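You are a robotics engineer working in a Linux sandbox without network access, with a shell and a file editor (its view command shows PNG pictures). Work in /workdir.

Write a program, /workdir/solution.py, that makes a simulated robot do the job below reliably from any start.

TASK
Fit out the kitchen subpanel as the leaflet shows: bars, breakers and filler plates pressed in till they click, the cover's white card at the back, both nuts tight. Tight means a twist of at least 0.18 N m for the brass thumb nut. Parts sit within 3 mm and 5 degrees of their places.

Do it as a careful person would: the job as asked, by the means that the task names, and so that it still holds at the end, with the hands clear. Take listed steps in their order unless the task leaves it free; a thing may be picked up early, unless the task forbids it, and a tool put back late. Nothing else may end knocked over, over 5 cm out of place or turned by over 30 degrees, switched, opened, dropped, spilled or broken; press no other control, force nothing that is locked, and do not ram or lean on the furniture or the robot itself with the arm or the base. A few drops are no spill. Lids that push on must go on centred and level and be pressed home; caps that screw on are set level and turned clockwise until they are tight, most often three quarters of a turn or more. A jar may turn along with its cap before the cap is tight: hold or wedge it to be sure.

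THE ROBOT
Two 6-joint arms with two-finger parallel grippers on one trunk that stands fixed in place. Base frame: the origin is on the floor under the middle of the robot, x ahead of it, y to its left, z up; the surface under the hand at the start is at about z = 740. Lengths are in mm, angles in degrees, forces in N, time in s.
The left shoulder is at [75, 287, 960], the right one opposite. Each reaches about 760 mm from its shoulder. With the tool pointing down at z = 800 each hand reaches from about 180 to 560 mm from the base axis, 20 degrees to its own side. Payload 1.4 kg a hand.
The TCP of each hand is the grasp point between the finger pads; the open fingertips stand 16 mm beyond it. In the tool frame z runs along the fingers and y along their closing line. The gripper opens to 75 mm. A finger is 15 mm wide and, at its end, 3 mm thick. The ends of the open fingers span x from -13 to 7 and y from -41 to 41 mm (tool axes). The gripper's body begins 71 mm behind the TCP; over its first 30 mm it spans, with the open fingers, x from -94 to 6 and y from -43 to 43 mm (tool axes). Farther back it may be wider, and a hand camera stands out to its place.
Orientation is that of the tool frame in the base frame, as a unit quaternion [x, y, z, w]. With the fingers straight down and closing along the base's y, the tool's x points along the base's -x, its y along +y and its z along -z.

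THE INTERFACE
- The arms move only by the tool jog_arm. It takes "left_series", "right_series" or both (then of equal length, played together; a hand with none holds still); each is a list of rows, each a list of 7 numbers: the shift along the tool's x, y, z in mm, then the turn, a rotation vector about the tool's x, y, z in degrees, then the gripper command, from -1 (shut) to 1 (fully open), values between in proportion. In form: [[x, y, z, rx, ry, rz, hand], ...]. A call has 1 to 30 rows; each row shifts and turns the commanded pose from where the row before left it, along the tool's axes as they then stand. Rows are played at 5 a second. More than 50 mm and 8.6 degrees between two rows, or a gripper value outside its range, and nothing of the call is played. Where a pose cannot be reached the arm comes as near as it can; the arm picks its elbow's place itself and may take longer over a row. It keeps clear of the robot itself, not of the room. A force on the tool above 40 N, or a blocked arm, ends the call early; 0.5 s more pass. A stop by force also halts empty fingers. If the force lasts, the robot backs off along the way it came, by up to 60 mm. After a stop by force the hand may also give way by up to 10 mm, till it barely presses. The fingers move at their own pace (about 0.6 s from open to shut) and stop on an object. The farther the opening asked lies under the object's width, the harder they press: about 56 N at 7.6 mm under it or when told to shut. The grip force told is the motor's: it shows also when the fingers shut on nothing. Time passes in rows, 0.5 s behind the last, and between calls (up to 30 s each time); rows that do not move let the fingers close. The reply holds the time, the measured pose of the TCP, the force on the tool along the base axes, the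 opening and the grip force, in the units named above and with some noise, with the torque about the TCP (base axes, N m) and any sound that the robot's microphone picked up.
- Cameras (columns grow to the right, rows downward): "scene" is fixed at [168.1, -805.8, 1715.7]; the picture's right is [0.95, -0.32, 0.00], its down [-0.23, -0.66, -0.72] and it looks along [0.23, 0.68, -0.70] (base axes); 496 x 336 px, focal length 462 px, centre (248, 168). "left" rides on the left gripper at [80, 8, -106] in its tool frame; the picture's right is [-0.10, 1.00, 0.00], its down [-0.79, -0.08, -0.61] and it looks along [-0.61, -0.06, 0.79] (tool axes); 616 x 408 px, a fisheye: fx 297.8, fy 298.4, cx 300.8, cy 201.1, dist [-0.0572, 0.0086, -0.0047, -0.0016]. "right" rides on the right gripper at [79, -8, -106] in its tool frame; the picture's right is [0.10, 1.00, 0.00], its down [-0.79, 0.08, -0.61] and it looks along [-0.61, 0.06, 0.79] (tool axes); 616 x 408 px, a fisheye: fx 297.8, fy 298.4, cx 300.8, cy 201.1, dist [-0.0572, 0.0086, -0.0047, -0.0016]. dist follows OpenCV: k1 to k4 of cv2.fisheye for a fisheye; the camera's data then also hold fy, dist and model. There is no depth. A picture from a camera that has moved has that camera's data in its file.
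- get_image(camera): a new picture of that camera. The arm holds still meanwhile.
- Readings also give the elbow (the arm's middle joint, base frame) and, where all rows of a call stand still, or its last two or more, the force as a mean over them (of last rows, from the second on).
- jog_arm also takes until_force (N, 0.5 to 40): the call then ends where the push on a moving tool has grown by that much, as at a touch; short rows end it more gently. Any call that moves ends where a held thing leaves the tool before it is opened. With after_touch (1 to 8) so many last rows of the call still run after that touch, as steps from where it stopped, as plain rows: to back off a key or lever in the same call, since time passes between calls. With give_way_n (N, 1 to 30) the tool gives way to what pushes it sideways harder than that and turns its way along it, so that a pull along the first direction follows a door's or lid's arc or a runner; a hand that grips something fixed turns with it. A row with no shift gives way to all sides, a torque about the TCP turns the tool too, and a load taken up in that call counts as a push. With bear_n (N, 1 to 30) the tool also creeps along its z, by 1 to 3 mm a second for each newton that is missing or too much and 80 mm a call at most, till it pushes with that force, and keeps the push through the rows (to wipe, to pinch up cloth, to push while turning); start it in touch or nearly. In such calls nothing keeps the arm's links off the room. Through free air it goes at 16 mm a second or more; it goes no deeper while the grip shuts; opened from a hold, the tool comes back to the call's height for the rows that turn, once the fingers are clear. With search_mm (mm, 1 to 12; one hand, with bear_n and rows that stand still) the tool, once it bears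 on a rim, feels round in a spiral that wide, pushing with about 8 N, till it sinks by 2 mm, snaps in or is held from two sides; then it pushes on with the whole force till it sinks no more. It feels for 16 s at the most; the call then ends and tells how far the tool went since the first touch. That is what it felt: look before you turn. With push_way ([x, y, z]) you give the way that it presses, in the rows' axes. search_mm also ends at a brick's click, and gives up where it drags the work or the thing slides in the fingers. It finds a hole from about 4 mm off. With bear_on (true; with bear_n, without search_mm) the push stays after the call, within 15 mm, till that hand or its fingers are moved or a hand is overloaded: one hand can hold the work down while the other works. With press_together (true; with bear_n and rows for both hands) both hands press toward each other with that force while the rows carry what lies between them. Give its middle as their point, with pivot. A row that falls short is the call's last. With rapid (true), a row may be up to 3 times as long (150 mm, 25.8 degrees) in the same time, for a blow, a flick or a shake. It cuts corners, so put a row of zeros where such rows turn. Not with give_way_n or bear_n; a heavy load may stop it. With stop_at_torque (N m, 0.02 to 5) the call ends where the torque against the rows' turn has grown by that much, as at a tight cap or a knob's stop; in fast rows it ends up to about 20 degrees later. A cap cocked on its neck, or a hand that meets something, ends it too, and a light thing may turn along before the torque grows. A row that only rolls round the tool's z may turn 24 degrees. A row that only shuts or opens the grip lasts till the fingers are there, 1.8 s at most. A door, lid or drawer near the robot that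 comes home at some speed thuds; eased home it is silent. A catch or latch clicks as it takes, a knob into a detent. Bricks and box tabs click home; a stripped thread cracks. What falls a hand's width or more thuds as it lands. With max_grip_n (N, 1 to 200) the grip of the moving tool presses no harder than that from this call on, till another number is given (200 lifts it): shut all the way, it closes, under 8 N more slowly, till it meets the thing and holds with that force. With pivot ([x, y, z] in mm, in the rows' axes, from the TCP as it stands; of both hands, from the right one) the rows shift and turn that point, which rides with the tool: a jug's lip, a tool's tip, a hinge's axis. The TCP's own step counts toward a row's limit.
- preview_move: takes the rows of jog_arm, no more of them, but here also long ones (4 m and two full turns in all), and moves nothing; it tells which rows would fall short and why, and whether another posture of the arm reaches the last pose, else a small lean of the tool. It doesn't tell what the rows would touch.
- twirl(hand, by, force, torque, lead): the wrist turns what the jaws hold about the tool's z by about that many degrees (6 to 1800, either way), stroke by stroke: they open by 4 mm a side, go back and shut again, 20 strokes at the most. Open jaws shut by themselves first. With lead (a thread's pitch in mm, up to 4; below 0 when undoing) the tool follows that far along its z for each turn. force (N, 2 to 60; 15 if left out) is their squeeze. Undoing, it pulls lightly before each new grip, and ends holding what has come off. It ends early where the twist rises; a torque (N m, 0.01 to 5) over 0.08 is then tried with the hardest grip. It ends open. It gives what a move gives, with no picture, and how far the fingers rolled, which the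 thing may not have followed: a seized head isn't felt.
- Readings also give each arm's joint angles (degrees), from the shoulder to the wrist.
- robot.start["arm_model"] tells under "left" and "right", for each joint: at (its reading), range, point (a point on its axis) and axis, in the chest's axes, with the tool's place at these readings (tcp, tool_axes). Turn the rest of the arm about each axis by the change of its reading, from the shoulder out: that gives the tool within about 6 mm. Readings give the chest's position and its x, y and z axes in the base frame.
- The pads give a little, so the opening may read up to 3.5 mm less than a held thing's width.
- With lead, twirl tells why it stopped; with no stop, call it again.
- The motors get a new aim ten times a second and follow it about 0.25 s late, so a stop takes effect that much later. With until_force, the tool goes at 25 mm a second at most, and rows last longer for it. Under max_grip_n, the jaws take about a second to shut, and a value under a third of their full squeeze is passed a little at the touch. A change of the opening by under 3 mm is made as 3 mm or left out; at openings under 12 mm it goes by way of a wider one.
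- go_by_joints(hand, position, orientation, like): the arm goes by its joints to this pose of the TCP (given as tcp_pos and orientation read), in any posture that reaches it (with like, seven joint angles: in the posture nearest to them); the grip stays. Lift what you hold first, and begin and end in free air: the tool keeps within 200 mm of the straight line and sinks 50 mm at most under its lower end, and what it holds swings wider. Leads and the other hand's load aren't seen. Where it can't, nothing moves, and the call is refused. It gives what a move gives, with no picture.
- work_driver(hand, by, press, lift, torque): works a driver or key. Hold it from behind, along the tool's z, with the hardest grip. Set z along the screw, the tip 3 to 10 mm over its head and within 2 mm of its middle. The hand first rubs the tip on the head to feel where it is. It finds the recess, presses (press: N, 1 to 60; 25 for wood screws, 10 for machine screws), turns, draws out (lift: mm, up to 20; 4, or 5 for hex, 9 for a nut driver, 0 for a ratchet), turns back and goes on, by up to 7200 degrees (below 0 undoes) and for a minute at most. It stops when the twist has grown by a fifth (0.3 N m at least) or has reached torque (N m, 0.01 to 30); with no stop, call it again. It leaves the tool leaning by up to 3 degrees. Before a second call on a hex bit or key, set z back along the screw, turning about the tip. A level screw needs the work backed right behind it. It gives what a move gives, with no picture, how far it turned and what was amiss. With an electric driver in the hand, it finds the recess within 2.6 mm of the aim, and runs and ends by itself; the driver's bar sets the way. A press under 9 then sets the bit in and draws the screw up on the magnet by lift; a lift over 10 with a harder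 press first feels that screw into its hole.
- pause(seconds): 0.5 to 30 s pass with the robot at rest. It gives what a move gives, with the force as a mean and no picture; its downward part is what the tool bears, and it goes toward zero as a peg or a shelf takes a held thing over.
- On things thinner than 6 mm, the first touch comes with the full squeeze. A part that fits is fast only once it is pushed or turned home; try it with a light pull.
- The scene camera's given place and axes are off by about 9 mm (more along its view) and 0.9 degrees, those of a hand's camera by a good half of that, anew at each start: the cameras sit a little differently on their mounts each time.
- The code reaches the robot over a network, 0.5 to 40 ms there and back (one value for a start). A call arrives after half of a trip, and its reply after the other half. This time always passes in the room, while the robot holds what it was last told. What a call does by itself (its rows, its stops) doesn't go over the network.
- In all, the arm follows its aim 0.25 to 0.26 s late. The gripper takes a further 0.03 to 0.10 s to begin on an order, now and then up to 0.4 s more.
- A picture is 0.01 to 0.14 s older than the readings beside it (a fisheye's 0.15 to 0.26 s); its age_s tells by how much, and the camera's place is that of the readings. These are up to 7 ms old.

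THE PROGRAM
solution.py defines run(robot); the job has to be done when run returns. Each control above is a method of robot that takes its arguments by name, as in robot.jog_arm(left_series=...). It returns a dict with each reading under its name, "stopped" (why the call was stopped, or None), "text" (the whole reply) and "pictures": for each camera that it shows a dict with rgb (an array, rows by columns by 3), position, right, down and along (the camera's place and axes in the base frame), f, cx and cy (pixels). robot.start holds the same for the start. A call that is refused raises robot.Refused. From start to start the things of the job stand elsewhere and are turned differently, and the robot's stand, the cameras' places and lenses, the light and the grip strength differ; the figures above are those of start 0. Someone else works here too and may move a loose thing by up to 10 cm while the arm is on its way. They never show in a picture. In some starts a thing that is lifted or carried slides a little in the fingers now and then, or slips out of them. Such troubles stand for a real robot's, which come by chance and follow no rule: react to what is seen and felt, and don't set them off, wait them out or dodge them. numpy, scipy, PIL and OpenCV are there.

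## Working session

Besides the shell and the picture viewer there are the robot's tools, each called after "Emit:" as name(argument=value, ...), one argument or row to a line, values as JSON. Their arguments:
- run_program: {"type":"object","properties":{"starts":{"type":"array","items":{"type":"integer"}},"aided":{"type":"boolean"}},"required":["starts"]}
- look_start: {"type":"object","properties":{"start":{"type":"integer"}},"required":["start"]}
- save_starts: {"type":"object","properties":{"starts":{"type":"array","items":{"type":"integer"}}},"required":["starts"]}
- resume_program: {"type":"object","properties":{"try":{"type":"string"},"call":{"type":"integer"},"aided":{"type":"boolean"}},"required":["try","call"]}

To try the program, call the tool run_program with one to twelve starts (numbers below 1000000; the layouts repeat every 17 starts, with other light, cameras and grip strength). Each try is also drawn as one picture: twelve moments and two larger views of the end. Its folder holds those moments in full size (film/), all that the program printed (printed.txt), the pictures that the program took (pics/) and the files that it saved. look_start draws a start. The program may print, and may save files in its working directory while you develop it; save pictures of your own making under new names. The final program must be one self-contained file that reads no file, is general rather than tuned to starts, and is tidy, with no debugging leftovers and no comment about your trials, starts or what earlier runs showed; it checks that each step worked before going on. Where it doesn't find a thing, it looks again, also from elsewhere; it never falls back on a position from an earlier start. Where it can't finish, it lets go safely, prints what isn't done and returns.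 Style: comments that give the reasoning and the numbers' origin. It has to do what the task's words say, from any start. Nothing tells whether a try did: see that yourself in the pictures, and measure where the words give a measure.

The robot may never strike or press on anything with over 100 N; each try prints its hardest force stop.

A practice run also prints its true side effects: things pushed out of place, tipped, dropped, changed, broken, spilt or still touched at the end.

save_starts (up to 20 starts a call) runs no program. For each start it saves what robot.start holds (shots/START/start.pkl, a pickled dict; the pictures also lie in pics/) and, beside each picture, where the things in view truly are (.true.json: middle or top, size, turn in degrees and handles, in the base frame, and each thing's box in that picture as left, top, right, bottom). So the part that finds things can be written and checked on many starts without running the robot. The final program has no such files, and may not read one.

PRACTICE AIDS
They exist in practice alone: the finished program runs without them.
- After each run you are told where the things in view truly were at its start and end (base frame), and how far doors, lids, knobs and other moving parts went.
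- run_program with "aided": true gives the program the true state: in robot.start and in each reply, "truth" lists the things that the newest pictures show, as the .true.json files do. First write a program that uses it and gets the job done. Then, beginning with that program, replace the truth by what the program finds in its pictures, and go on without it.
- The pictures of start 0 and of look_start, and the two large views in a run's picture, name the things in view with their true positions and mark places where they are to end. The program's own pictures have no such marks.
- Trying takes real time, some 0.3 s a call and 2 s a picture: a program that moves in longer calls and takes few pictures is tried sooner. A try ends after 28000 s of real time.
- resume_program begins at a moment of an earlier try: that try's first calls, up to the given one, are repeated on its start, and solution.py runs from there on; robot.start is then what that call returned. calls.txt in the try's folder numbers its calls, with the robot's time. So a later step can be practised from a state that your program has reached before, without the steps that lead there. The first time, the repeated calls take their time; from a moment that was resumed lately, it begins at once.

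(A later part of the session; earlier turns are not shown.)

```bash
cd /workdir; cat src/90_job.py
```

```text
# ---------------------------------------------------------------------------------------------
# The job
# ---------------------------------------------------------------------------------------------

# A part's place in the enclosure's frame, and heights over it (mm): where the part is clear of its
# neighbours, where it is 4 mm clear of its own pins, stab or studs, and where it rests once it has found them.
Seat = collections.namedtuple("Seat", "name pose clear hover rests clicks")
COVER_TOP = RIM + 2.5
# The slots as the leaflet shows them; the double breaker takes 1 and 2.
BREAKER_SLOTS = {1.5: "black", 3: "red", 4: "red", 5: "yellow", 7: "blue", 8: "green", 9: "blue"}
FILLER_SLOTS = (6, 10)
NUT_RESTS = 5.5  # height at which a nut meets its stud's thread, whose pitch is 1 mm
STROKE_STEP = 7.5  # degrees by which a nut is turned in one row; the limit is 8.6


def leaflet_steps(way):
    """The seats, step by step; way (1 or -1) is the direction in which the row of breakers grows."""
    def slot(number, height):
        return shift((number - 5.5) * SLOT_PITCH, 0, height)

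    return [
        [Seat(name, shift(0, y, 4), 26, 12, 1.3, True) for name, y in (("neutral bar", 66), ("ground bar", -66))],
        [Seat(BREAKER_SLOTS[number] + " breaker", slot(number, 8.5), 72, 13, 1.3, True)
         for number in sorted(BREAKER_SLOTS)[::way]],
        [Seat("cover", shift(z=RIM), 34, 20, 0, False)],
        [Seat("nut", shift(*k * STUD, COVER_TOP), 31, 17, NUT_RESTS, False) for k in (-1, 1)],
        [Seat("filler", slot(number, COVER_TOP - 7), 32, 18, 1.3, True) for number in FILLER_SLOTS],
    ]


class Fitter(Handler):
    def offset(self, thing, place):
        """How far a part's foot is at most to the side of its place in the enclosure, and how high it is over it."""
        foot = np.vstack([thing.shape.middle, thing.shape.corners[thing.shape.corners[:, Z] < 0.5]])
        off = carry(inverse(self.enclosure.pose) @ thing.pose, foot) - carry(place, foot)
        return np.linalg.norm(off[1:, :2], axis=1).max(), off[0, Z]

    def over(self, arm, place, height, aside=0):
        """The tool's pose that holds the part so high over its place."""
        return self.enclosure.pose @ shift(aside, 0, height) @ place @ inverse(arm.held.local)

    def line_up(self, arm, place, hover):
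        """Come down in stairs, correcting at each: friction lets a small move land true only while the arm sinks."""
        for slack in np.linspace(1.3, 2.4, 12):  # the parts' lead-ins take 2 mm
            height = self.offset(arm.held, place)[1]
            if height < hover + 1:
                height = hover + 22
                arm.line(self.over(arm, place, height))
            height = np.clip(height - 4, hover - 1, hover + 9)
            arm.line(self.over(arm, place, height))
            self.check(arm, self.panel)
            aside, height = self.offset(arm.held, place)
            # What goes over a stud has next to no lead-in, so it mustn't drift on the last stretch.
            if aside < slack and (height < hover + 2.5 or arm.held.name not in ("cover", "nut")):
                return

    def insert(self, arm, seat, place):
        """Set the held part on its seat. A light push lets its lead-in find the way; only then comes the firm one."""
        thing, hover = arm.held, seat.hover
        # Breakers stand 1.4 mm apart. One comes down 4 mm from its neighbour; between two, it is lined up over them.
        apart = [other.local[X, 3] - place[X, 3] for other in self.named("breaker") if other.parent is self.enclosure]
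        sides = [np.sign(x) for x in apart if abs(x) < 30 and seat.name.endswith("breaker")]
        aside, hover = -4 * sum(sides), 62 if len(sides) == 2 else seat.hover
        self.travel(arm, self.over(arm, place, seat.clear, aside))
        self.check(arm, self.panel)
        if seat.name == "nut":  # being round, it would swivel in a light grip as it touches down
            arm.set_opening(0, FULL_GRIP)
        arm.line(self.over(arm, place, seat.clear, aside))
        self.check(arm, self.panel)
        if aside:
            arm.home_in(self.over(arm, place, seat.clear - 4, aside), 2.5, 1)
            arm.line(self.over(arm, place, hover + 12, aside))
            self.check(arm, self.panel)
        arm.clicked = False
        # What is seen may be a millimetre off, so further tries aim a little to each side. A nut is so small that
        # along the line of sight it may be three.
        sight = turn(Z, heading((thing.middle - self.view.pose[:3, 3]) @ self.enclosure.pose[:3, :3]))
        aims = [(0, 0), (0, 0), (1.5, 0), (-1.5, 0), (0, 1.3), (0, -1.3), (3, 0), (-3, 0)]
        for x, y in aims if seat.name == "nut" else aims[:-2]:
            aim = shift(*carry(sight, (x, y, 0))) @ place
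            self.line_up(arm, aim, hover)
            arm.follow([self.over(arm, aim, seat.rests - 10)], 5)  # 10 mm too deep makes a push of about 4 N
            self.belief.loosen(self.panel, self.panel.sliding(0.3))
            self.check(arm, self.panel)
            aside, height = self.offset(thing, place)
            arm.ease()
            if seat.clicks and aside < 4:
                self.push_home(arm, seat, place, len(sides) == 2)
            if not arm.held or (arm.clicked if seat.clicks else aside < 4 and height < seat.rests + 4):
                return self.leave_seated(arm, thing, seat, place)
            arm.line(shift(z=hover + 18 - height) @ arm.pose)
        return False

    def push_home(self, arm, seat, place, between_two):
        """Clips take up to 25 N. A part that is two degrees aslant doesn't click, so the last push rocks it.
        One that hangs on its lead-in is first rocked gently, since a firm push would drive it down with a jolt."""
        for force, rock, lowest, highest in ((10, 2.5, 2.5, 6), (24, 0, -np.inf, 6), (30, 2.5, -np.inf, 3)):
            if not arm.clicked and lowest < self.offset(arm.held, place)[1] - seat.rests < highest:
                arm.press(force, rock)
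                self.belief.loosen(self.panel, self.panel.sliding(force / 30))
        # The fingers may have come to rest on what is around it. A filler in its hole can safely be let go,
        # and so can a breaker between two others. That one is pressed beside its handle.
        highest, spot = (11, (0, -8, BREAKER_TOP)) if between_two else (seat.rests + 1.2, (0, -4, FILLER_TOP))
        if (between_two or seat.name == "filler") and not arm.clicked and self.offset(arm.held, place)[1] < highest:
            self.check(arm, self.panel)
            if np.less(self.offset(arm.held, place), (2.5, highest)).all():
                self.let_go(arm, self.enclosure)
                self.thumb(arm, place @ shift(*spot))

    def thumb(self, arm, spot):
        """Press on a spot of the panel with the shut fingertips. Out of the grip, a part is free to lie down flat."""
        tips = np.array(list(itertools.product(FINGER[0, 1:3], (-2.7, 2.7), [FINGER_TIP]))) @ arm.pose[:3, :3].T
        lowest = np.average(tips, 0, np.exp(tips[:, Z].min() - tips[:, Z]))
        hand = make_pose(arm.pose[:3, :3], -lowest)

        def tool(height):
            return shift(*carry(self.enclosure.pose @ spot, (0, 0, height))) @ hand

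        arm.line(tool(30))
        arm.set_opening(0)
        for force in (24, 32):
            if not arm.clicked:
                arm.line(tool(24))
                for height in (16, 12):  # the breakers' handles stand 10 mm higher
                    self.check(arm, self.panel)
                    arm.line(tool(height))
                arm.follow([tool(-6)], 5)
                arm.ease()
                arm.press(force, 0)

    def leave_seated(self, arm, thing, seat, place):
        """Let go and look. A click vouches for a part; any other counts as loose again unless it is seen to sit."""
        if arm.held:
            self.let_go(arm, self.enclosure)
        place = place @ shift(z=0 if seat.clicks else seat.rests)
        thing.put(place, self.enclosure, spread(0.4, np.degrees(0.5 / thing.shape.radius)))
        arm.line(shift(z=30) @ arm.pose)
        self.rise(arm)
        fit = self.look(arm)[thing]
        if not arm.clicked if seat.clicks else fit.size > 20 and fit.match < 0.35:
            thing.hand_over(None, thing.sliding(3))
            self.lost.add(thing)
        return True

    def longest_stroke(self, nut):
        """The arm, and the tool's poses round a nut (in the enclosure's frame), that turn it the farthest clockwise."""
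        terrain, yaws, table = Terrain(self.known(nut)), np.arange(360, 0, -STROKE_STEP), grasps("nut")
        closed = np.full(len(yaws), NUT_WIDTH)
        # It keeps 4 degrees from the joints' limits if that leaves a stroke of 100 degrees; else any stroke has to do.
        for room, shortest in ((4, 14), (2.5, 4)):
            options = []
            for grasp in table.pose[(table.family == 0) & (table.pose[:, Z, Z] < -0.6)]:
                tools = shift(*nut.local[:2, 3], COVER_TOP) @ turn(Z, yaws) @ grasp
                free = terrain.crowding(self.enclosure.pose @ tools, closed, closed + GAPE, 3) < np.inf
                for arm in self.arms.values():
                    fine = free & (strain(arm, self.enclosure.pose @ tools, NUT_RESTS, room) < np.inf)
                    runs = np.cumprod([np.roll(fine, -k) for k in range(len(yaws) - 1)], 0).sum(0)
                    if runs.max() >= shortest:  # an upright hand and a deep grip count too
                        merit = runs.max() - 10 * grasp[Z, Z] - grasp[Z, 3] / 3
                        options.append((merit, arm, np.roll(tools, -runs.argmax(), 0)[:min(runs.max(), 28)]))
            if options:
                return max(options, key=lambda option: option[0])[1:]
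        raise Setback("a stud is out of reach")

    def tighten(self, nut):
        """Turn it stroke by stroke till it is down on the cover and the twist has grown to 0.3 N m."""
        arm, stroke = self.longest_stroke(nut)

        def tools(lift=0):
            return list(self.enclosure.pose @ shift(z=lift + max(nut.local[Z, 3] - COVER_TOP, 0)) @ stroke)

        self.rise(arm)
        arm.set_opening(NUT_WIDTH + GAPE, wait=False)
        self.travel(arm, tools()[0])
        self.check(arm, self.panel)
        self.descend(arm, lambda height: tools(height)[0], 18, self.panel)
        stops = 0
        for _ in range(int(3600 / (STROKE_STEP * (len(stroke) - 1))) + 4):  # six turns bring it down; ten are allowed
            arm.set_opening(0)
            if abs(arm.opening + 0.5 - NUT_WIDTH) > 3:
                arm.set_opening(NUT_WIDTH + GAPE)
                raise Setback("the fingers didn't close on the nut as expected")
            stops = 0 if arm.follow(tools()[1:], may_stop=True, stop_at_torque=0.3) else stops + 1
            arm.set_opening(NUT_WIDTH + GAPE)
            reached = np.argmin([gap(arm.pose, tool)[1] for tool in tools()])
            nut.local = shift(z=-min(STROKE_STEP * reached / 360, max(nut.local[Z, 3] - COVER_TOP, 0))) @ nut.local
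            self.belief.loosen(nut, spread([0, 0, 0.3], 0))
            self.belief.loosen(self.panel, self.panel.sliding(0.5))
            self.check(arm, self.panel)
            # One stop may be a snag. Tight is what stops the next stroke too, within its first 60 degrees.
            if stops > 1 and reached <= 8 and nut.local[Z, 3] < COVER_TOP + 2:
                return
            arm.follow(tools()[reached::-1])
            arm.home_in(tools()[0], 2, 1)
        raise Setback("the nut doesn't get tight")

    def next_hop(self, thing, seat, failures):
        router = Router(self, thing, failures)
        hop = router.hop_to_seat(self.enclosure.pose @ seat.pose @ thing.kind.sameness, seat.clear - 14)
        if hop is None and thing.name.endswith("bar") and thing.pose[Z, Z] < 0.5:
            hop = router.hop_upright()
        return hop

    def advance(self, thing, hop, seat, failures):
        """Do the next half of a hop: take the part, or bring it. A grasp that fails gets dearer for the next plan."""
        arm = hop.arm
        if thing.parent is None:
            failures[arm, hop.family] += 1
            taken = self.take(thing, hop, self.things if failures["change"] < 2 else [thing])
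            failures[arm, hop.family] -= 0.7 if taken else 1
            failures["change"] += not taken
            failures[arm, -1] = 0
        elif hop.final:
            places = seat.pose @ thing.kind.sameness
            place = min(places, key=lambda place: gap(self.enclosure.pose @ place, hop.target)[1])
            if not self.insert(arm, seat, place):
                failures[arm, -1] = 1
                raise Setback("it doesn't go home")
        else:
            self.set_down(arm, hop.target)

    def choose_part(self, seat, failures):
        """The part for a seat, with its next hop: the one in hand, else the nearest loose one that can be brought."""
        held = [arm.held for arm in self.arms.values() if arm.held]
        loose = [thing for thing in self.named(seat.name) if thing.parent is None and thing not in self.lost]
        for thing in held or sorted(loose, key=lambda thing: np.linalg.norm(thing.middle - self.enclosure.middle)):
            if thing.name == seat.name and (hop := self.next_hop(thing, seat, failures)):
                return thing, hop
        failures["plan"] += 1
        for thing in held:
            self.put_back(thing.parent)
        for thing in () if held else loose:  # perhaps it was misjudged from afar
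            self.lost.add(thing)
            self.find_in(thing, self.views_of(thing.middle))
        if not loose + held and failures["plan"] == 1:
            self.survey()
        raise Setback(f"no way to bring a {seat.name} to its place")

    def occupant(self, seat):
        return next((thing for thing in self.named(seat.name) if thing.parent is self.enclosure
                     and np.linalg.norm((thing.local - seat.pose)[:2, 3]) < 9), None)

    def install(self, seat, failures):
        """One step toward getting the seat its part; tells whether that is done."""
        if not self.occupant(seat):
            self.advance(*self.choose_part(seat, failures), seat, failures)
        thing = self.occupant(seat)
        if thing and seat.name == "nut":
            self.tighten(thing)
        if thing is self.cover:
            thing.hand_over(None, 0)
            self.enclosure.hand_over(thing, 0)
        return thing is not None

    def within_easy_reach(self, seat):
        """Whether some grasp gets a part to the seat with a lean of 30 degrees at most and room in the joints."""
        goals = self.enclosure.pose @ seat.pose @ KINDS[seat.name].sameness[:2]
        tools = (goals[:, None] @ grasps(seat.name).pose).reshape(-1, 4, 4)
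        upright = tools[tools[:, Z, Z] < -0.86]
        return any(np.isfinite(strain(arm, upright, seat.clear, 3)).any() for arm in self.arms.values())

    def plan_pull(self, arm):
        """Where the shut fingers can hook behind a wall (in the enclosure's frame), and how far they can pull."""
        enclosure, terrain = self.enclosure, Terrain(self.known())
        around = Terrain([other for other in self.known() if other.root is not enclosure])
        outward, foot = unit((enclosure.middle - arm.base[:3, 3])[:2]), carry(enclosure.pose, skin(enclosure.shape))
        # The fingers' flat front starts 6 mm from the wall and reaches 25 mm below its rim.
        walls = enclosure.shape.high[[X, Y, X, Y]]
        hooks = turn(Z, [0, 90, 180, 270]) @ shift(14 - walls, 0, RIM - 25 + FINGER_TIP) @ DOWN
        hooks = sorted(hooks, key=lambda hook: (enclosure.pose @ hook)[:2, X] @ outward)
        for hook, length in itertools.product(hooks, (45, 35, 25, 15)):
            tools, way = enclosure.pose @ hook @ shift([0, length + 6]), (enclosure.pose @ hook)[:3, X] * (1, 1, 0)
            if (way[:2] @ outward < -0.4 and around.clearance(foot + length * way, around.ROOMY) > -2
                    and strain(arm, tools).max() + terrain.crowding(tools[:1], np.zeros(1), np.zeros(1))[0] < np.inf):
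                return hook, length
        return None, 0

    def draw_near(self, seats, failures):
        """If a seat is far off, pull the open enclosure a little nearer; tells whether that is done with."""
        enclosure, arm = self.enclosure, self.nearest_arm(self.enclosure.middle)
        if self.panel is not enclosure or failures["pull"] > 1 or all(map(self.within_easy_reach, seats)):
            return True
        hook, length = self.plan_pull(arm)
        if not length:
            return True
        failures["pull"] += 1
        self.rise(arm)
        arm.set_opening(0, wait=False)
        self.travel(arm, enclosure.pose @ hook)
        self.check(arm, enclosure)
        self.descend(arm, lambda height: shift(z=height) @ enclosure.pose @ hook, 32, enclosure)
        start = enclosure.pose @ hook
        end, way = start @ shift(length + 6), start[:3, X] * (1, 1, 0)
        for _ in range(6):  # the wrist gives way by 6 mm for each newton, and each further move adds to the pull
            if gap(arm.pose, end)[0] < 6 or not arm.follow([end], 5, may_stop=True):
                break
        arm.ease()
        enclosure.local = shift(*max((arm.pose - start)[:3, 3] @ way - 6, 0) * way) @ enclosure.local
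        self.belief.loosen(enclosure, enclosure.sliding(5))
        arm.line(shift(z=40) @ enclosure.pose @ hook)
        self.rise(arm)
        self.look(arm)
        arm.set_opening(75)
        return False

    def shut_in(self, thing):
        """Whether the panel, once its cover is on, would keep both hands from a loose thing close behind it."""
        if thing in self.lost or np.abs(carry(inverse(self.enclosure.pose), thing.middle)[:2]).max() > 300:
            return False
        router = Router(self, thing, collections.Counter())
        router.terrain = Terrain([Body(self.cover.shape, self.enclosure.pose @ shift(z=RIM + 5))])
        return np.isinf(router.costs_at(thing.pose, router.margins, 15)).all()

    def fetch(self, thing, failures):
        """One step toward bringing out a thing that would be shut in; tells whether that is done."""
        if thing.parent is None and not self.shut_in(thing):
            return True
        hop = Router(self, thing, failures).hop_into_the_open()
        if hop is None:
            raise Setback(f"no way to fetch the {thing.name}")
        self.advance(thing, hop, None, failures)
        return False

    def leaves_gap(self, seat):
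        """Whether a breaker here would have an empty slot between it and the others on its side of slot 6."""
        x, divide = seat.pose[X, 3], SLOT_PITCH / 2
        apart = [abs(other.local[X, 3] - x) for other in self.named("breaker")
                 if other.parent is self.enclosure and (other.local[X, 3] < divide) == (x < divide)]
        return seat.name.endswith("breaker") and min(apart, default=0) > 30

    def fill(self, seats, later):
        """Do one step of the leaflet; gives the seats that are left empty. Within it the order is free, so a hemmed-in
        part may wait. But there is little room for fingers between two breakers, so a gap is a last resort."""
        tries = dict.fromkeys(range(len(seats)), 0)
        while open_seats := [k for k in tries if tries[k] < 3]:
            k = min(open_seats, key=lambda k: tries[k] + 1.5 * self.leaves_gap(seats[k]))
            if tries[k] or len(tries) == len(seats):
                self.persist(functools.partial(self.draw_near, [seats[k] for k in tries] + later), 1)
            tries[k] += 1
            if self.persist(functools.partial(self.install, seats[k]), 1 + 2 * tries[k]):
                del tries[k]
        return [seats[k] for k in tries]

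    def work(self):
        """Gives the seats that are left empty."""
        self.insist(self.survey)
        if self.lost & {self.enclosure, self.cover}:
            return sum(leaflet_steps(1), [])
        for thing in self.named("nut") + self.named("filler"):
            self.persist(functools.partial(self.fetch, thing), 3)
        outward = self.enclosure.middle - self.nearest_arm(self.enclosure.middle).base[:3, 3]
        steps = leaflet_steps(1 if outward[:2] @ self.enclosure.pose[:2, X] > 0 else -1)
        while steps:
            steps[0] = self.fill(steps[0], sum(steps[1:], []))
            if steps[0]:
                break
            steps.pop(0)
        return sum(steps, [])


def run(robot):
    fitter = Fitter(robot)
    missing = fitter.work()
    for arm in fitter.arms.values():
        fitter.insist(fitter.park, arm)
    print("Not done: " + ", ".join(seat.name for seat in missing) if missing else "The subpanel is fitted out.")
```

```bash
cd /workdir; cat src/40_vision.py src/45_search.py
```

```text
# ---------------------------------------------------------------------------------------------
# Pictures
# ---------------------------------------------------------------------------------------------

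# A colour is told by ln(red / green), ln(blue / green) and ln(brightness), less the bench top's,
# which takes out the camera's tint and exposure. These are the materials' means, measured so.
COLOURS = np.array([
    [0, 0, 0], [0, 0, -0.05], [-0.04, 0.06, 0.05], [-0.05, 0.17, -1.1], [-0.11, 0.23, -0.28], [-0.09, 0.19, 0.17],
    [-0.06, 0.16, -0.25], [0.4, -0.15, -0.65], [0.12, -0.38, -0.38], [0.75, 0.12, -0.72], [-0.55, -0.23, -0.76],
    [-0.4, 0.66, -0.55], [0.06, -0.9, -0.38],
])
IN_SHADE = np.array([{WHITE: GREY, GREY: BLACK, STEEL: BLACK}.get(stuff, stuff) for stuff in range(len(COLOURS))])
BENCH_COLOUR = np.array([0.13, -0.24, 5.0])  # its usual value, where the estimate starts
GRIPPER_OUTLINE = np.array([(110, 285), (500, 285), (500, 350), (450, 408), (160, 408), (110, 350)])  # in pixels


def colour_features(image):
    logs = np.log(image + 8)
    return np.dstack([logs[..., 0] - logs[..., 1], logs[..., 2] - logs[..., 1], logs.mean(-1)])


def material_scores(features):
    """Per pixel and material, the log likelihood less that of the likeliest material."""
    scores = np.zeros(features.shape[:2] + (len(COLOURS),), np.float32)
    warm = np.array([0.035, -0.05, -0.2])  # shade is lit by the wood, so it is darker and warmer
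    for material in range(WOOD, len(COLOURS)):
        pale = np.append(COLOURS[material, :2] - COLOURS[GREY, :2], 0) * 0.2  # gloss and print wash a colour out
        cover = np.diag([0.03, 0.03, 0.3]) ** 2 + np.outer(warm, warm) + np.outer(pale, pale)
        whiten = np.linalg.inv(np.linalg.cholesky(cover))
        off = cv2.transform(features, np.c_[whiten, -whiten @ COLOURS[material]].astype(np.float32))
        squares = cv2.transform(off * off, np.ones((1, 3), np.float32))
        scores[..., material] = np.log(np.linalg.det(whiten)) - 5 * np.log1p(squares / 7)  # Student's t
    scores[..., 1:] -= scores[..., 1:].max(-1, keepdims=True)
    mirrored = scores[..., [WHITE, WOOD, PLY]].max(-1) - 0.25  # steel glints, or mirrors what it stands on
    scores[..., STEEL] = np.maximum(scores[..., STEEL], mirrored)
    return np.maximum(scores, -6).astype(np.float16)


class View:
    """One picture of a hand camera, with what the arm read when it was taken."""

    def __init__(self, picture, arm):
        self.arm, self.opening = arm, arm.opening
        axes = Rotation.from_matrix(np.array([picture["right"], picture["down"], picture["along"]]).T).as_matrix()
        self.read = make_pose(axes, picture["position"]) @ inverse(arm.given_mount)
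        self.angles = joint_angles(arm.base, self.read)
        self.focal, self.centre = np.float32([[picture["f"], picture["fy"]], [picture["cx"], picture["cy"]]])
        self.lens = np.float32([*picture["dist"][::-1], 1])
        self.image = cv2.GaussianBlur(picture["rgb"].astype(np.float32), (0, 0), 0.6)
        rows, columns = np.indices(self.image.shape[:2])
        clear = (np.hypot(columns - self.centre[0], rows - self.centre[1]) < 290).astype(np.uint8)  # the image circle
        cv2.fillPoly(clear, [GRIPPER_OUTLINE.astype(np.int32)], 0)
        self.clear = cv2.erode(clear, np.ones((7, 7), np.uint8), borderValue=0) > 0
        features = colour_features(self.image)
        arm.learn_bench_colour(features[self.clear][::7])
        self.scores = material_scores(features - arm.bench_colour.astype(np.float32))

    @property
    def pose(self):
        return self.arm.true_pose(self.read) @ self.arm.mount

    def grid(self):
        """Rays through every other pixel."""
        rows, columns = self.clear.shape
        return np.float32(self.rays(np.mgrid[0.5:columns:2, 0.5:rows:2].T.reshape(-1, 2)))

    def fingers(self):
        """The fingers in the camera's frame."""
        return [Body(shape, inverse(self.arm.mount) @ pose) for shape, pose in finger_poses(self.opening)]

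    def project(self, points):
        """Pixels of points in the camera's frame (OpenCV's fisheye model)."""
        radius = np.hypot(points[..., 0], points[..., 1]) + 1e-9
        angle = np.minimum(np.arctan2(radius, points[..., 2]), 1.3)
        scale = angle * np.polyval(self.lens, angle**2) / radius
        return self.centre + self.focal * points[..., :2] * scale[..., None]

    def rays(self, pixels):
        flat = (pixels - self.centre) / self.focal
        angle = radius = np.linalg.norm(flat, axis=-1, keepdims=True) + 1e-9
        for _ in range(6):
            angle = np.minimum(radius / np.polyval(self.lens, angle**2), 1.3)
        return np.concatenate([flat / radius * np.sin(angle), np.cos(angle)], -1)

    def cells(self, pixels):
        """Row and column indices of pixels, kept inside the picture."""
        cells = np.clip(np.rint(pixels).astype(int), 0, np.array(self.clear.shape[::-1]) - 1)
        return cells[..., 1], cells[..., 0]


class Edges:
    """The points on a body's edges that a view should show, with the materials on either side.

    The body and the others, which hide it or lie behind it, are given in the camera's frame.
    """

    def __init__(self, view, body, others, most=400):
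        shape, rotation = body.shape, body.pose[:3, :3]
        points = carry(body.pose, shape.points)
        facing = np.einsum("nki,ni->nk", shape.normals @ rotation.T, points) < 0
        smooth = facing.all(1) & (np.einsum("ni,ni->n", *shape.normals.transpose(1, 0, 2)) > 0.6)
        pixels = view.project(points)
        chosen = np.flatnonzero(facing.any(1) & ~smooth & view.clear[view.cells(pixels)])
        chosen = np.random.default_rng(0).permutation(chosen)[: 2 * most]
        points, pixels, depth = points[chosen], pixels[chosen], np.linalg.norm(points[chosen], axis=1)
        run = view.project(points + shape.tangents[chosen] @ rotation.T) - pixels
        across = unit(run[:, ::-1] * (-1, 1))
        # Rays just beside the edge tell whether it shows; those 2 px off, whether another edge blurs it.
        beside = view.rays(pixels + np.array([-2.2, -0.4, 0.4, 2.2])[:, None, None] * across)
        hit, index, material, normal = (
            values.reshape(4, len(chosen), *values.shape[1:])
            for values in cast(np.zeros(3), beside.reshape(-1, 3), [body, *others])
        )
        alike = (material[1:] == material[:-1]) & (index[1:] == index[:-1])
        alike &= (np.sum(normal[1:] * normal[:-1], -1) > 0.6) | (index[1:] < 0)
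        shown = ((index[1:3] == 0) & (np.abs(hit[1:3] - depth) < 4)).any(0) & (hit[1:3].min(0) > depth - 4)
        shown &= ~alike[1] | (np.abs(hit[1] - hit[2]) > 5)
        shown &= np.linalg.norm(run, axis=1) * depth / view.focal[0] > 0.3  # not seen end on
        self.view, self.samples, self.pixels, self.across = view, chosen[shown], pixels[shown], across[shown]
        self.materials, self.depth, points = material[1:3, shown], depth[shown], points[shown]
        self.trust = np.where((alike[0] & alike[2])[shown], 1.0, 0.35)
        self.trust *= np.where(self.materials[0] == self.materials[1], 0.4, 1.0)  # told by shading alone
        self.line = np.unique(shape.ends[self.samples] @ (10000, 1), return_inverse=True)[1]
        # Pixels across the edge for each mm of shift and radian of turn round the body's middle.
        self.pull = np.stack([((view.project(points + 0.01 * axis) - self.pixels) * self.across).sum(1)
                              for axis in rotation.T], 1) / 0.01
        self.jacobian = np.hstack([self.pull, np.cross(shape.points[self.samples] - shape.middle, self.pull)])

    def scan(self, reach):
        """Offsets across the edges, every half pixel, how edge-like (0 to 1) each is, and its exact place."""
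        offsets = np.arange(-reach - 1, reach + 1.1, 0.5)
        line = self.pixels[:, None] + offsets[:, None] * self.across[:, None]
        along = self.across[:, None, ::-1] * (-1, 1)
        colours = sum(cv2.remap(self.view.image, (line + k * along).astype(np.float32), None, cv2.INTER_LINEAR,
                                borderMode=cv2.BORDER_REPLICATE) for k in (-1, 0, 1)) / 3
        slope = np.linalg.norm(colours[:, 2:] - colours[:, :-2], axis=2)
        before, slope, after = slope[:, :-2], slope[:, 1:-1], slope[:, 2:]
        offsets, line = offsets[2:-2], line[:, 2:-2]
        places = offsets + 0.25 * (before - after) / np.minimum(before - 2 * slope + after, -1e-6)
        strength = slope**2 / (slope**2 + 50) * ((slope >= before) & (slope > after))  # grain gives slopes up to 4
        sides = [self.view.cells(line + side * self.across[:, None]) for side in (-2, 2)]

        def fit(materials):
            return sum(np.float32(self.view.scores[(*cells, stuff[:, None])]) for cells, stuff in zip(sides, materials))

        shaded = np.where(self.depth < 220, IN_SHADE[self.materials], self.materials)  # in reach of the hand's shadow
        right, wrong = (np.maximum(fit(self.materials[::way]), fit(shaded[::way]) - 0.5) for way in (1, -1))
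        strength *= np.exp(0.17 * right + 0.3 * np.clip(right - wrong, -3, 0))
        return offsets, strength, places


def search_step(jacobian, trust, offsets, strength, cover):
    """The step that lays the most edge points on edges, by sampling ever closer round the best."""
    random = np.random.default_rng(1)
    root, weight = np.linalg.cholesky(cover), trust * min(0.5, 120 / trust.sum())
    pixels, centre, scatter = jacobian @ root, np.zeros(6), 1.4 * np.eye(6)
    for _ in range(7):
        blur = max(0.7, 0.25 * np.sqrt(np.mean(np.sum((pixels @ scatter) ** 2, 1))))
        table = blur_peaks(strength, blur)
        trials = centre + random.standard_normal((500, 6)) @ scatter.T
        trials[0] = centre
        columns = np.clip(np.rint((trials @ pixels.T - offsets[0]) * 2).astype(int), 0, len(offsets) - 1)
        worth = table[np.arange(len(trust)), columns] @ weight - 0.25 * np.sum(trials**2, 1)
        best = trials[np.argsort(-worth)[:20]]
        centre, scatter = best.mean(0), np.linalg.cholesky(1.5 * np.cov(best.T) + 1e-6 * np.eye(6))
    return root @ centre


def blur_peaks(strength, blur):
    """Each peak widened to a tent of its own height, falling to nothing over about 2.5 blurs."""
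    table, fall = strength.copy(), np.exp(-0.35 / blur)
    for k in range(1, table.shape[1]):
        np.maximum(table[:, k], fall * table[:, k - 1], out=table[:, k])
        np.maximum(table[:, -k - 1], fall * table[:, -k], out=table[:, -k - 1])
    return table


class Fit:
    """A body laid onto the edges of a picture, starting from a pose whose error has a known covariance.

    step is the correction in the body's frame; information and pull are the normal equations that
    the picture adds; match is the share of the expected edges that were found, and size their number.
    """

    def __init__(self, view, body, others, cover, sift=None):
        self.step, self.match, self.size = np.zeros(6), 0.0, 0.0
        self.information, self.pull = np.zeros((6, 6)), np.zeros(6)
        stiffness, doubt = np.linalg.inv(cover), cover
        for _ in range(4):
            edges = Edges(view, Body(body.shape, body.pose @ nudge(self.step, body.shape.middle)), others)
            if sift:
                edges.trust *= sift(edges)
            if edges.trust.sum() < 4:
                self.match = self.size = 0.0
                return
            scatter = np.sqrt(np.einsum("ni,ij,nj->n", edges.jacobian, doubt, edges.jacobian))
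            offsets, strength, places = edges.scan(int(np.clip(3 * np.percentile(scatter, 80) + 2, 4, 26)))
            step = np.zeros(6)
            if np.percentile(scatter, 80) > 1.0:
                step = search_step(edges.jacobian, edges.trust, offsets, strength, doubt)
            step = self.refine(edges, strength, places, step, stiffness)
            self.step = step_of(nudge(self.step) @ nudge(step))
            if np.percentile(np.abs(edges.jacobian @ step), 90) < 1.0:
                break
            doubt = np.linalg.inv(stiffness + self.information / 30)
        self.surprise = self.step @ stiffness @ self.step
        # Blur swells or shrinks a whole outline by about 0.2 mm, which looks like a shift along the line of sight.
        sight = np.r_[carry(body.pose, body.shape.middle) @ body.pose[:3, :3] * 0.2 / body.shape.radius, 0, 0, 0]
        blind = np.eye(6) - np.outer(self.information @ sight, sight) / (1 + sight @ self.information @ sight)
        self.information, self.pull = blind @ self.information, blind @ self.pull

    def refine(self, edges, strength, places, step, stiffness):
        jacobian, rows = edges.jacobian, np.arange(len(strength))
        # The points of one edge share its error (0.2 px, and 0.2 mm in the model), so an edge counts as two.
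        variance = 0.2**2 + (0.2 * edges.view.focal[0] / edges.depth) ** 2
        for width in (1.6, 1.2, 0.9, 0.7, 0.6, 0.6):
            off = places - (jacobian @ step)[:, None]
            nearest = (strength / (1 + (off / width / 1.5) ** 2)).argmax(1)
            found, off = strength[rows, nearest], off[rows, nearest]
            weight = edges.trust * found / (1 + (off / width) ** 2) ** 2
            weight /= 0.3**2 + variance * np.bincount(edges.line, weight)[edges.line] / 2
            self.information = jacobian.T @ (jacobian * weight[:, None])
            self.pull = jacobian.T @ (weight * off) + self.information @ (self.step + step)
            step = np.linalg.solve(self.information + stiffness, self.pull) - self.step
        self.size = edges.trust.sum()
        self.match = edges.trust @ (found / (1 + (off / 1.2) ** 4)) / self.size
        return step


# ---------------------------------------------------------------------------------------------
# Finding a thing anywhere: guess many poses, and keep the one whose colours explain the most
# ---------------------------------------------------------------------------------------------


@functools.cache
class Dots:
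    """About so many points on a shape's outside. Small patches of a colour tell the most, so they get more."""

    WAYS = carry(turn(Z, 137.5 * np.arange(200)) @ turn(Y, np.degrees(np.arccos(np.linspace(1, -1, 200)))), (0, 0, 1))

    def __init__(self, shape, count):
        materials, corners, normals = (np.array(column) for column in zip(*shape.faces))
        areas = np.linalg.norm(np.cross(corners[:, 1] - corners[:, 0], corners[:, 2] - corners[:, 0]), axis=1) / 2
        face = np.searchsorted(np.cumsum(areas) / areas.sum(), (np.arange(12000) + 0.5) / 12000)
        points = np.einsum("nk,nki->ni", np.random.default_rng(0).dirichlet((1, 1, 1), len(face)), corners[face])
        outside = (shape.distance(points + 0.02 * normals[face]) > 0) & (materials[face] != ANY)
        points, normals, materials = points[outside], normals[face[outside]], materials[face[outside]]
        # Again and again take the one that is farthest from all taken; it stands for those nearest to it.
        density = np.bincount(materials)[materials, None] ** -0.2
        places = np.c_[points, normals * shape.radius / np.sqrt(count) * 3] * density
        places = np.float32(np.c_[places, 1000 * materials])
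        kept, apart, nearest = [], np.full(len(places), np.inf), np.zeros(len(places), int)
        for number in range(count):
            kept.append(apart.argmax())
            squares = np.einsum("ni,ni->n", *[places - places[kept[-1]]] * 2)
            nearest[squares < apart], apart = number, np.minimum(apart, squares)
        share = np.bincount(nearest)
        middles = np.transpose([np.bincount(nearest, column) / share for column in points.T])
        middles -= normals[kept] * np.sum((middles - points[kept]) * normals[kept], 1, keepdims=True)
        self.points, self.normals, self.materials = np.float32(middles), np.float32(normals[kept]), materials[kept]
        self.areas, self.middle = np.float32(share * areas.sum() / len(face)), shape.middle
        self.open = np.ones((len(self.WAYS), len(kept)), np.float32)  # for a camera 350 mm away in each of the ways
        for row, camera in zip(self.open, shape.middle + 350 * self.WAYS):
            front = np.sum((camera - self.points) * self.normals, 1) > 0
            rays = self.points[front] - camera
            row[front] = shape.cast(camera, unit(rays))[0] > np.linalg.norm(rays, axis=1) - 0.5

    def unhidden(self, cameras):
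        """How far each dot is clear of the shape's other parts, for cameras at these places in its frame."""
        weights = np.maximum(np.float32(unit(cameras - self.middle) @ self.WAYS.T) - 0.965, 0)  # ways within 15 degrees
        used = weights.any(0)
        return cv2.gemm(weights[:, used] / weights.sum(1, keepdims=True), self.open[used], 1, None, 0)


class Evidence:
    """What a view shows of a kind of thing, beyond the bare wood and the bodies that are placed already."""

    POOR = -3.5  # all scores below this count alike: the pixel shows something else

    def __init__(self, view, bodies, kind):
        self.view, self.pose = view, view.pose
        rows, columns = view.clear.shape
        bodies = [Body(body.shape, inverse(self.pose) @ body.pose) for body in bodies] + view.fingers()
        depth, index, material, _ = cast(np.zeros(3), view.grid, bodies)
        material[(index < 0) | (material == PLY)] = WOOD
        depth, material = (np.float32(values).reshape(rows // 2, -1).repeat(2, 0).repeat(2, 1)
                           for values in (depth, material))
        self.depth, self.backdrop = view.clear * depth, np.full((rows, columns), self.POOR, np.float32)
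        for stuff in (WOOD, PLY, *np.unique(material[::2, ::2]).astype(int)):
            near = cv2.dilate(np.uint8(material == (WOOD if stuff == PLY else stuff)), np.ones((3, 3), np.uint8)) > 0
            self.backdrop[near] = np.maximum(self.backdrop[near], view.scores[near, stuff])
        # Patches of its colour that are far larger than itself are floor or furniture.
        window = [int(4 * kind.shape.radius * view.focal[0] / max(self.pose[Z, 3] - TABLE, 100))] * 2
        uncovered = np.float32(self.depth > 150)
        for key in () if kind.large else kind.keys:
            excess = np.maximum(view.scores[..., key] - self.backdrop, 0) * uncovered
            self.backdrop += np.minimum(excess, 1.5 * cv2.blur(excess, window) / (cv2.blur(uncovered, window) + 0.05))

    def gains(self, points, materials):
        """How much better these materials at these points (camera frame) fit than the backdrop; which of them show."""
        rows, columns = self.view.cells(self.view.project(points))
        shown = self.depth[rows, columns] > np.sqrt(np.einsum("...i,...i", points, points)) - 4
        scores = np.maximum(np.float32(self.view.scores[rows, columns, materials]), self.POOR)
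        return shown * (scores - self.backdrop[rows, columns]), shown

    def worth(self, poses, dots):
        """For each pose of a shape, the gains summed over the pixels that it covers, and their number."""
        poses = np.float32(inverse(self.pose) @ poses)
        points = carry(poses, dots.points)
        cameras = inverse(poses)[:, :3, 3]
        facing = np.maximum(cameras @ dots.normals.T - np.sum(dots.points * dots.normals, 1), 0)
        pixels = facing * dots.areas * dots.unhidden(cameras) * self.view.focal[0] ** 2
        pixels /= np.einsum("kni,kni->kn", points, points) ** 1.5
        gains, shown = self.gains(points, dots.materials)
        return np.array([(gains * pixels).sum(1), (shown * pixels).sum(1)])


def worth(evidence, poses, dots):
    return sum(piece.worth(poses, dots) for piece in evidence)


def in_work_area(points):
    """Ahead of the robot's own table, and no farther from it than the leaflet stands."""
    return (points[..., X] > 170) & (points[..., X] < 900) & (np.abs(points[..., Y]) < 850)


def guesses(evidence, kind, key, floors, within=in_work_area, count=2000):
    """Poses at rest on one of these floors, within an area, that put a spot of a key colour on such a pixel."""
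    random, dots = np.random.default_rng(0), Dots(kind.shape, 400)
    spots, normals = dots.points[dots.materials == key], dots.normals[dots.materials == key]
    cameras, rays = [], []
    for piece in evidence:
        score = piece.view.scores[..., key]
        rows, columns = np.nonzero((score > -1) & (score > piece.backdrop + 1) & (piece.depth > 0))
        rays.append(piece.view.rays(np.c_[columns, rows]) @ piece.pose[:3, :3].T)
        cameras.append(np.tile(piece.pose[:3, 3], (len(rows), 1)))
    cameras, rays = np.vstack(cameras), np.vstack(rays)
    usable = np.flatnonzero((rays[:, Z] < -0.2) & within(cameras + rays * (TABLE + 20 - cameras[:, Z:]) / rays[:, Z:]))
    if not len(usable):
        return np.zeros((0, 4, 4))
    pixel, spot, rest = (random.choice(among, 20 * count) for among in (usable, len(spots), len(kind.rests)))
    cameras, rays, poses = cameras[pixel], rays[pixel], turn(Z, random.uniform(0, 360, 20 * count)) @ kind.rests[rest]
    spots, normals = (np.einsum("nij,nj->ni", poses[:, :3, :3], values[spot]) for values in (spots, normals))
    heights = spots[:, Z] + poses[:, Z, 3] + random.choice(floors, 20 * count)
    points = cameras + rays * ((heights - cameras[:, Z]) / rays[:, Z])[:, None]
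    poses[:, :3, 3] = points - spots
    # The spot has to face the camera, and the other views should show its colour at that point too.
    agree = sum(piece.gains(carry(inverse(piece.pose), points), key)[0] for piece in evidence)
    agree = np.where((np.sum(normals * rays, 1) < 0) & within(points), agree, -np.inf)
    return poses[np.argsort(-agree * random.uniform(0.3, 1, len(agree)))[:count]]


def climb(evidence, shape, pose, cover, dots=400, trials=80, rounds=6):
    """The pose that explains the most, within about this covariance, by sampling ever closer round the best."""
    random, root = np.random.default_rng(0), np.linalg.cholesky(cover)
    centre, scatter = np.zeros(6), np.eye(6)
    for _ in range(rounds):
        steps = centre + random.standard_normal((trials, 6)) @ scatter.T
        gain, pixels = worth(evidence, pose @ nudge(steps @ root.T, shape.middle), Dots(shape, dots))
        best = steps[np.argsort(0.004 * pixels.mean() * np.sum(steps**2, 1) - gain)[: trials // 7]] - centre
        # Scatter is taken round the old centre, so that it stays wide along the way that it is going.
        scatter = np.linalg.cholesky(0.8 * best.T @ best / len(best) + 0.2 * scatter @ scatter.T)
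        centre = centre + best.mean(0)
    return pose @ nudge(root @ centre, shape.middle)


def ranked(evidence, kind, poses, dots):
    """The poses and their gains, the best first. The less a pose looks like lying still, the more it has to explain."""
    poses = np.array(poses)
    gains = worth(evidence, poses, Dots(kind.shape, dots))[0]
    gains -= np.abs(gains) * (kind.lean(poses) / 110) ** 2
    return poses[np.argsort(-gains)], -np.sort(-gains)


def unlike(kind, poses, most):
    """Indices of the first so many poses that differ clearly from all before them."""
    left, picked = np.arange(len(poses)), []
    while len(left) and len(picked) < most:
        picked.append(left[0])
        left = left[~kind.alike(poses[left], poses[left[0]])]
    return picked


def nearest_views(evidence, shape, pose, most=6):
    pixels = np.array([piece.worth(pose[None], Dots(shape, 120))[1, 0] for piece in evidence])
    return [evidence[k] for k in np.argsort(-pixels)[: np.clip(np.count_nonzero(pixels), 1, most)]]


def candidates(evidence, kind, poses):
    """Breed from these poses; gives the few that explain nearly the most, with their gains."""
    random, shape, root = np.random.default_rng(0), kind.shape, np.linalg.cholesky(kind.slack)
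    poses = ranked(evidence, kind, poses, 120)[0]
    for scale in (1.2, 1.0, 0.8, 0.6):
        parents = poses[unlike(kind, poses, 16)]
        poses = parents[:, None] @ nudge(random.standard_normal((len(parents), 24, 6)) @ root.T * scale, shape.middle)
        # A box looks much the same after a quarter or half turn, so the best is tried in all such ways.
        poses = ranked(evidence, kind, [*parents, *poses.reshape(-1, 4, 4), *parents[0] @ kind.turns], 120)[0]
    poses, gains = ranked(evidence, kind, poses[unlike(kind, poses, 8)], 400)
    poses = [climb(nearest_views(evidence, shape, pose), shape, pose, kind.slack / 2)
             for pose in poses[gains >= gains[0] - abs(gains[0]) / 3][:5]]
    best = ranked(evidence, kind, poses, 1200)[0][0]
    poses, gains = ranked(evidence, kind, [*poses, *best @ kind.turns], 1200)
    return [(poses[k], gains[k]) for k in unlike(kind, poses, 5) if gains[k] >= gains[0] - abs(gains[0]) / 7]
```

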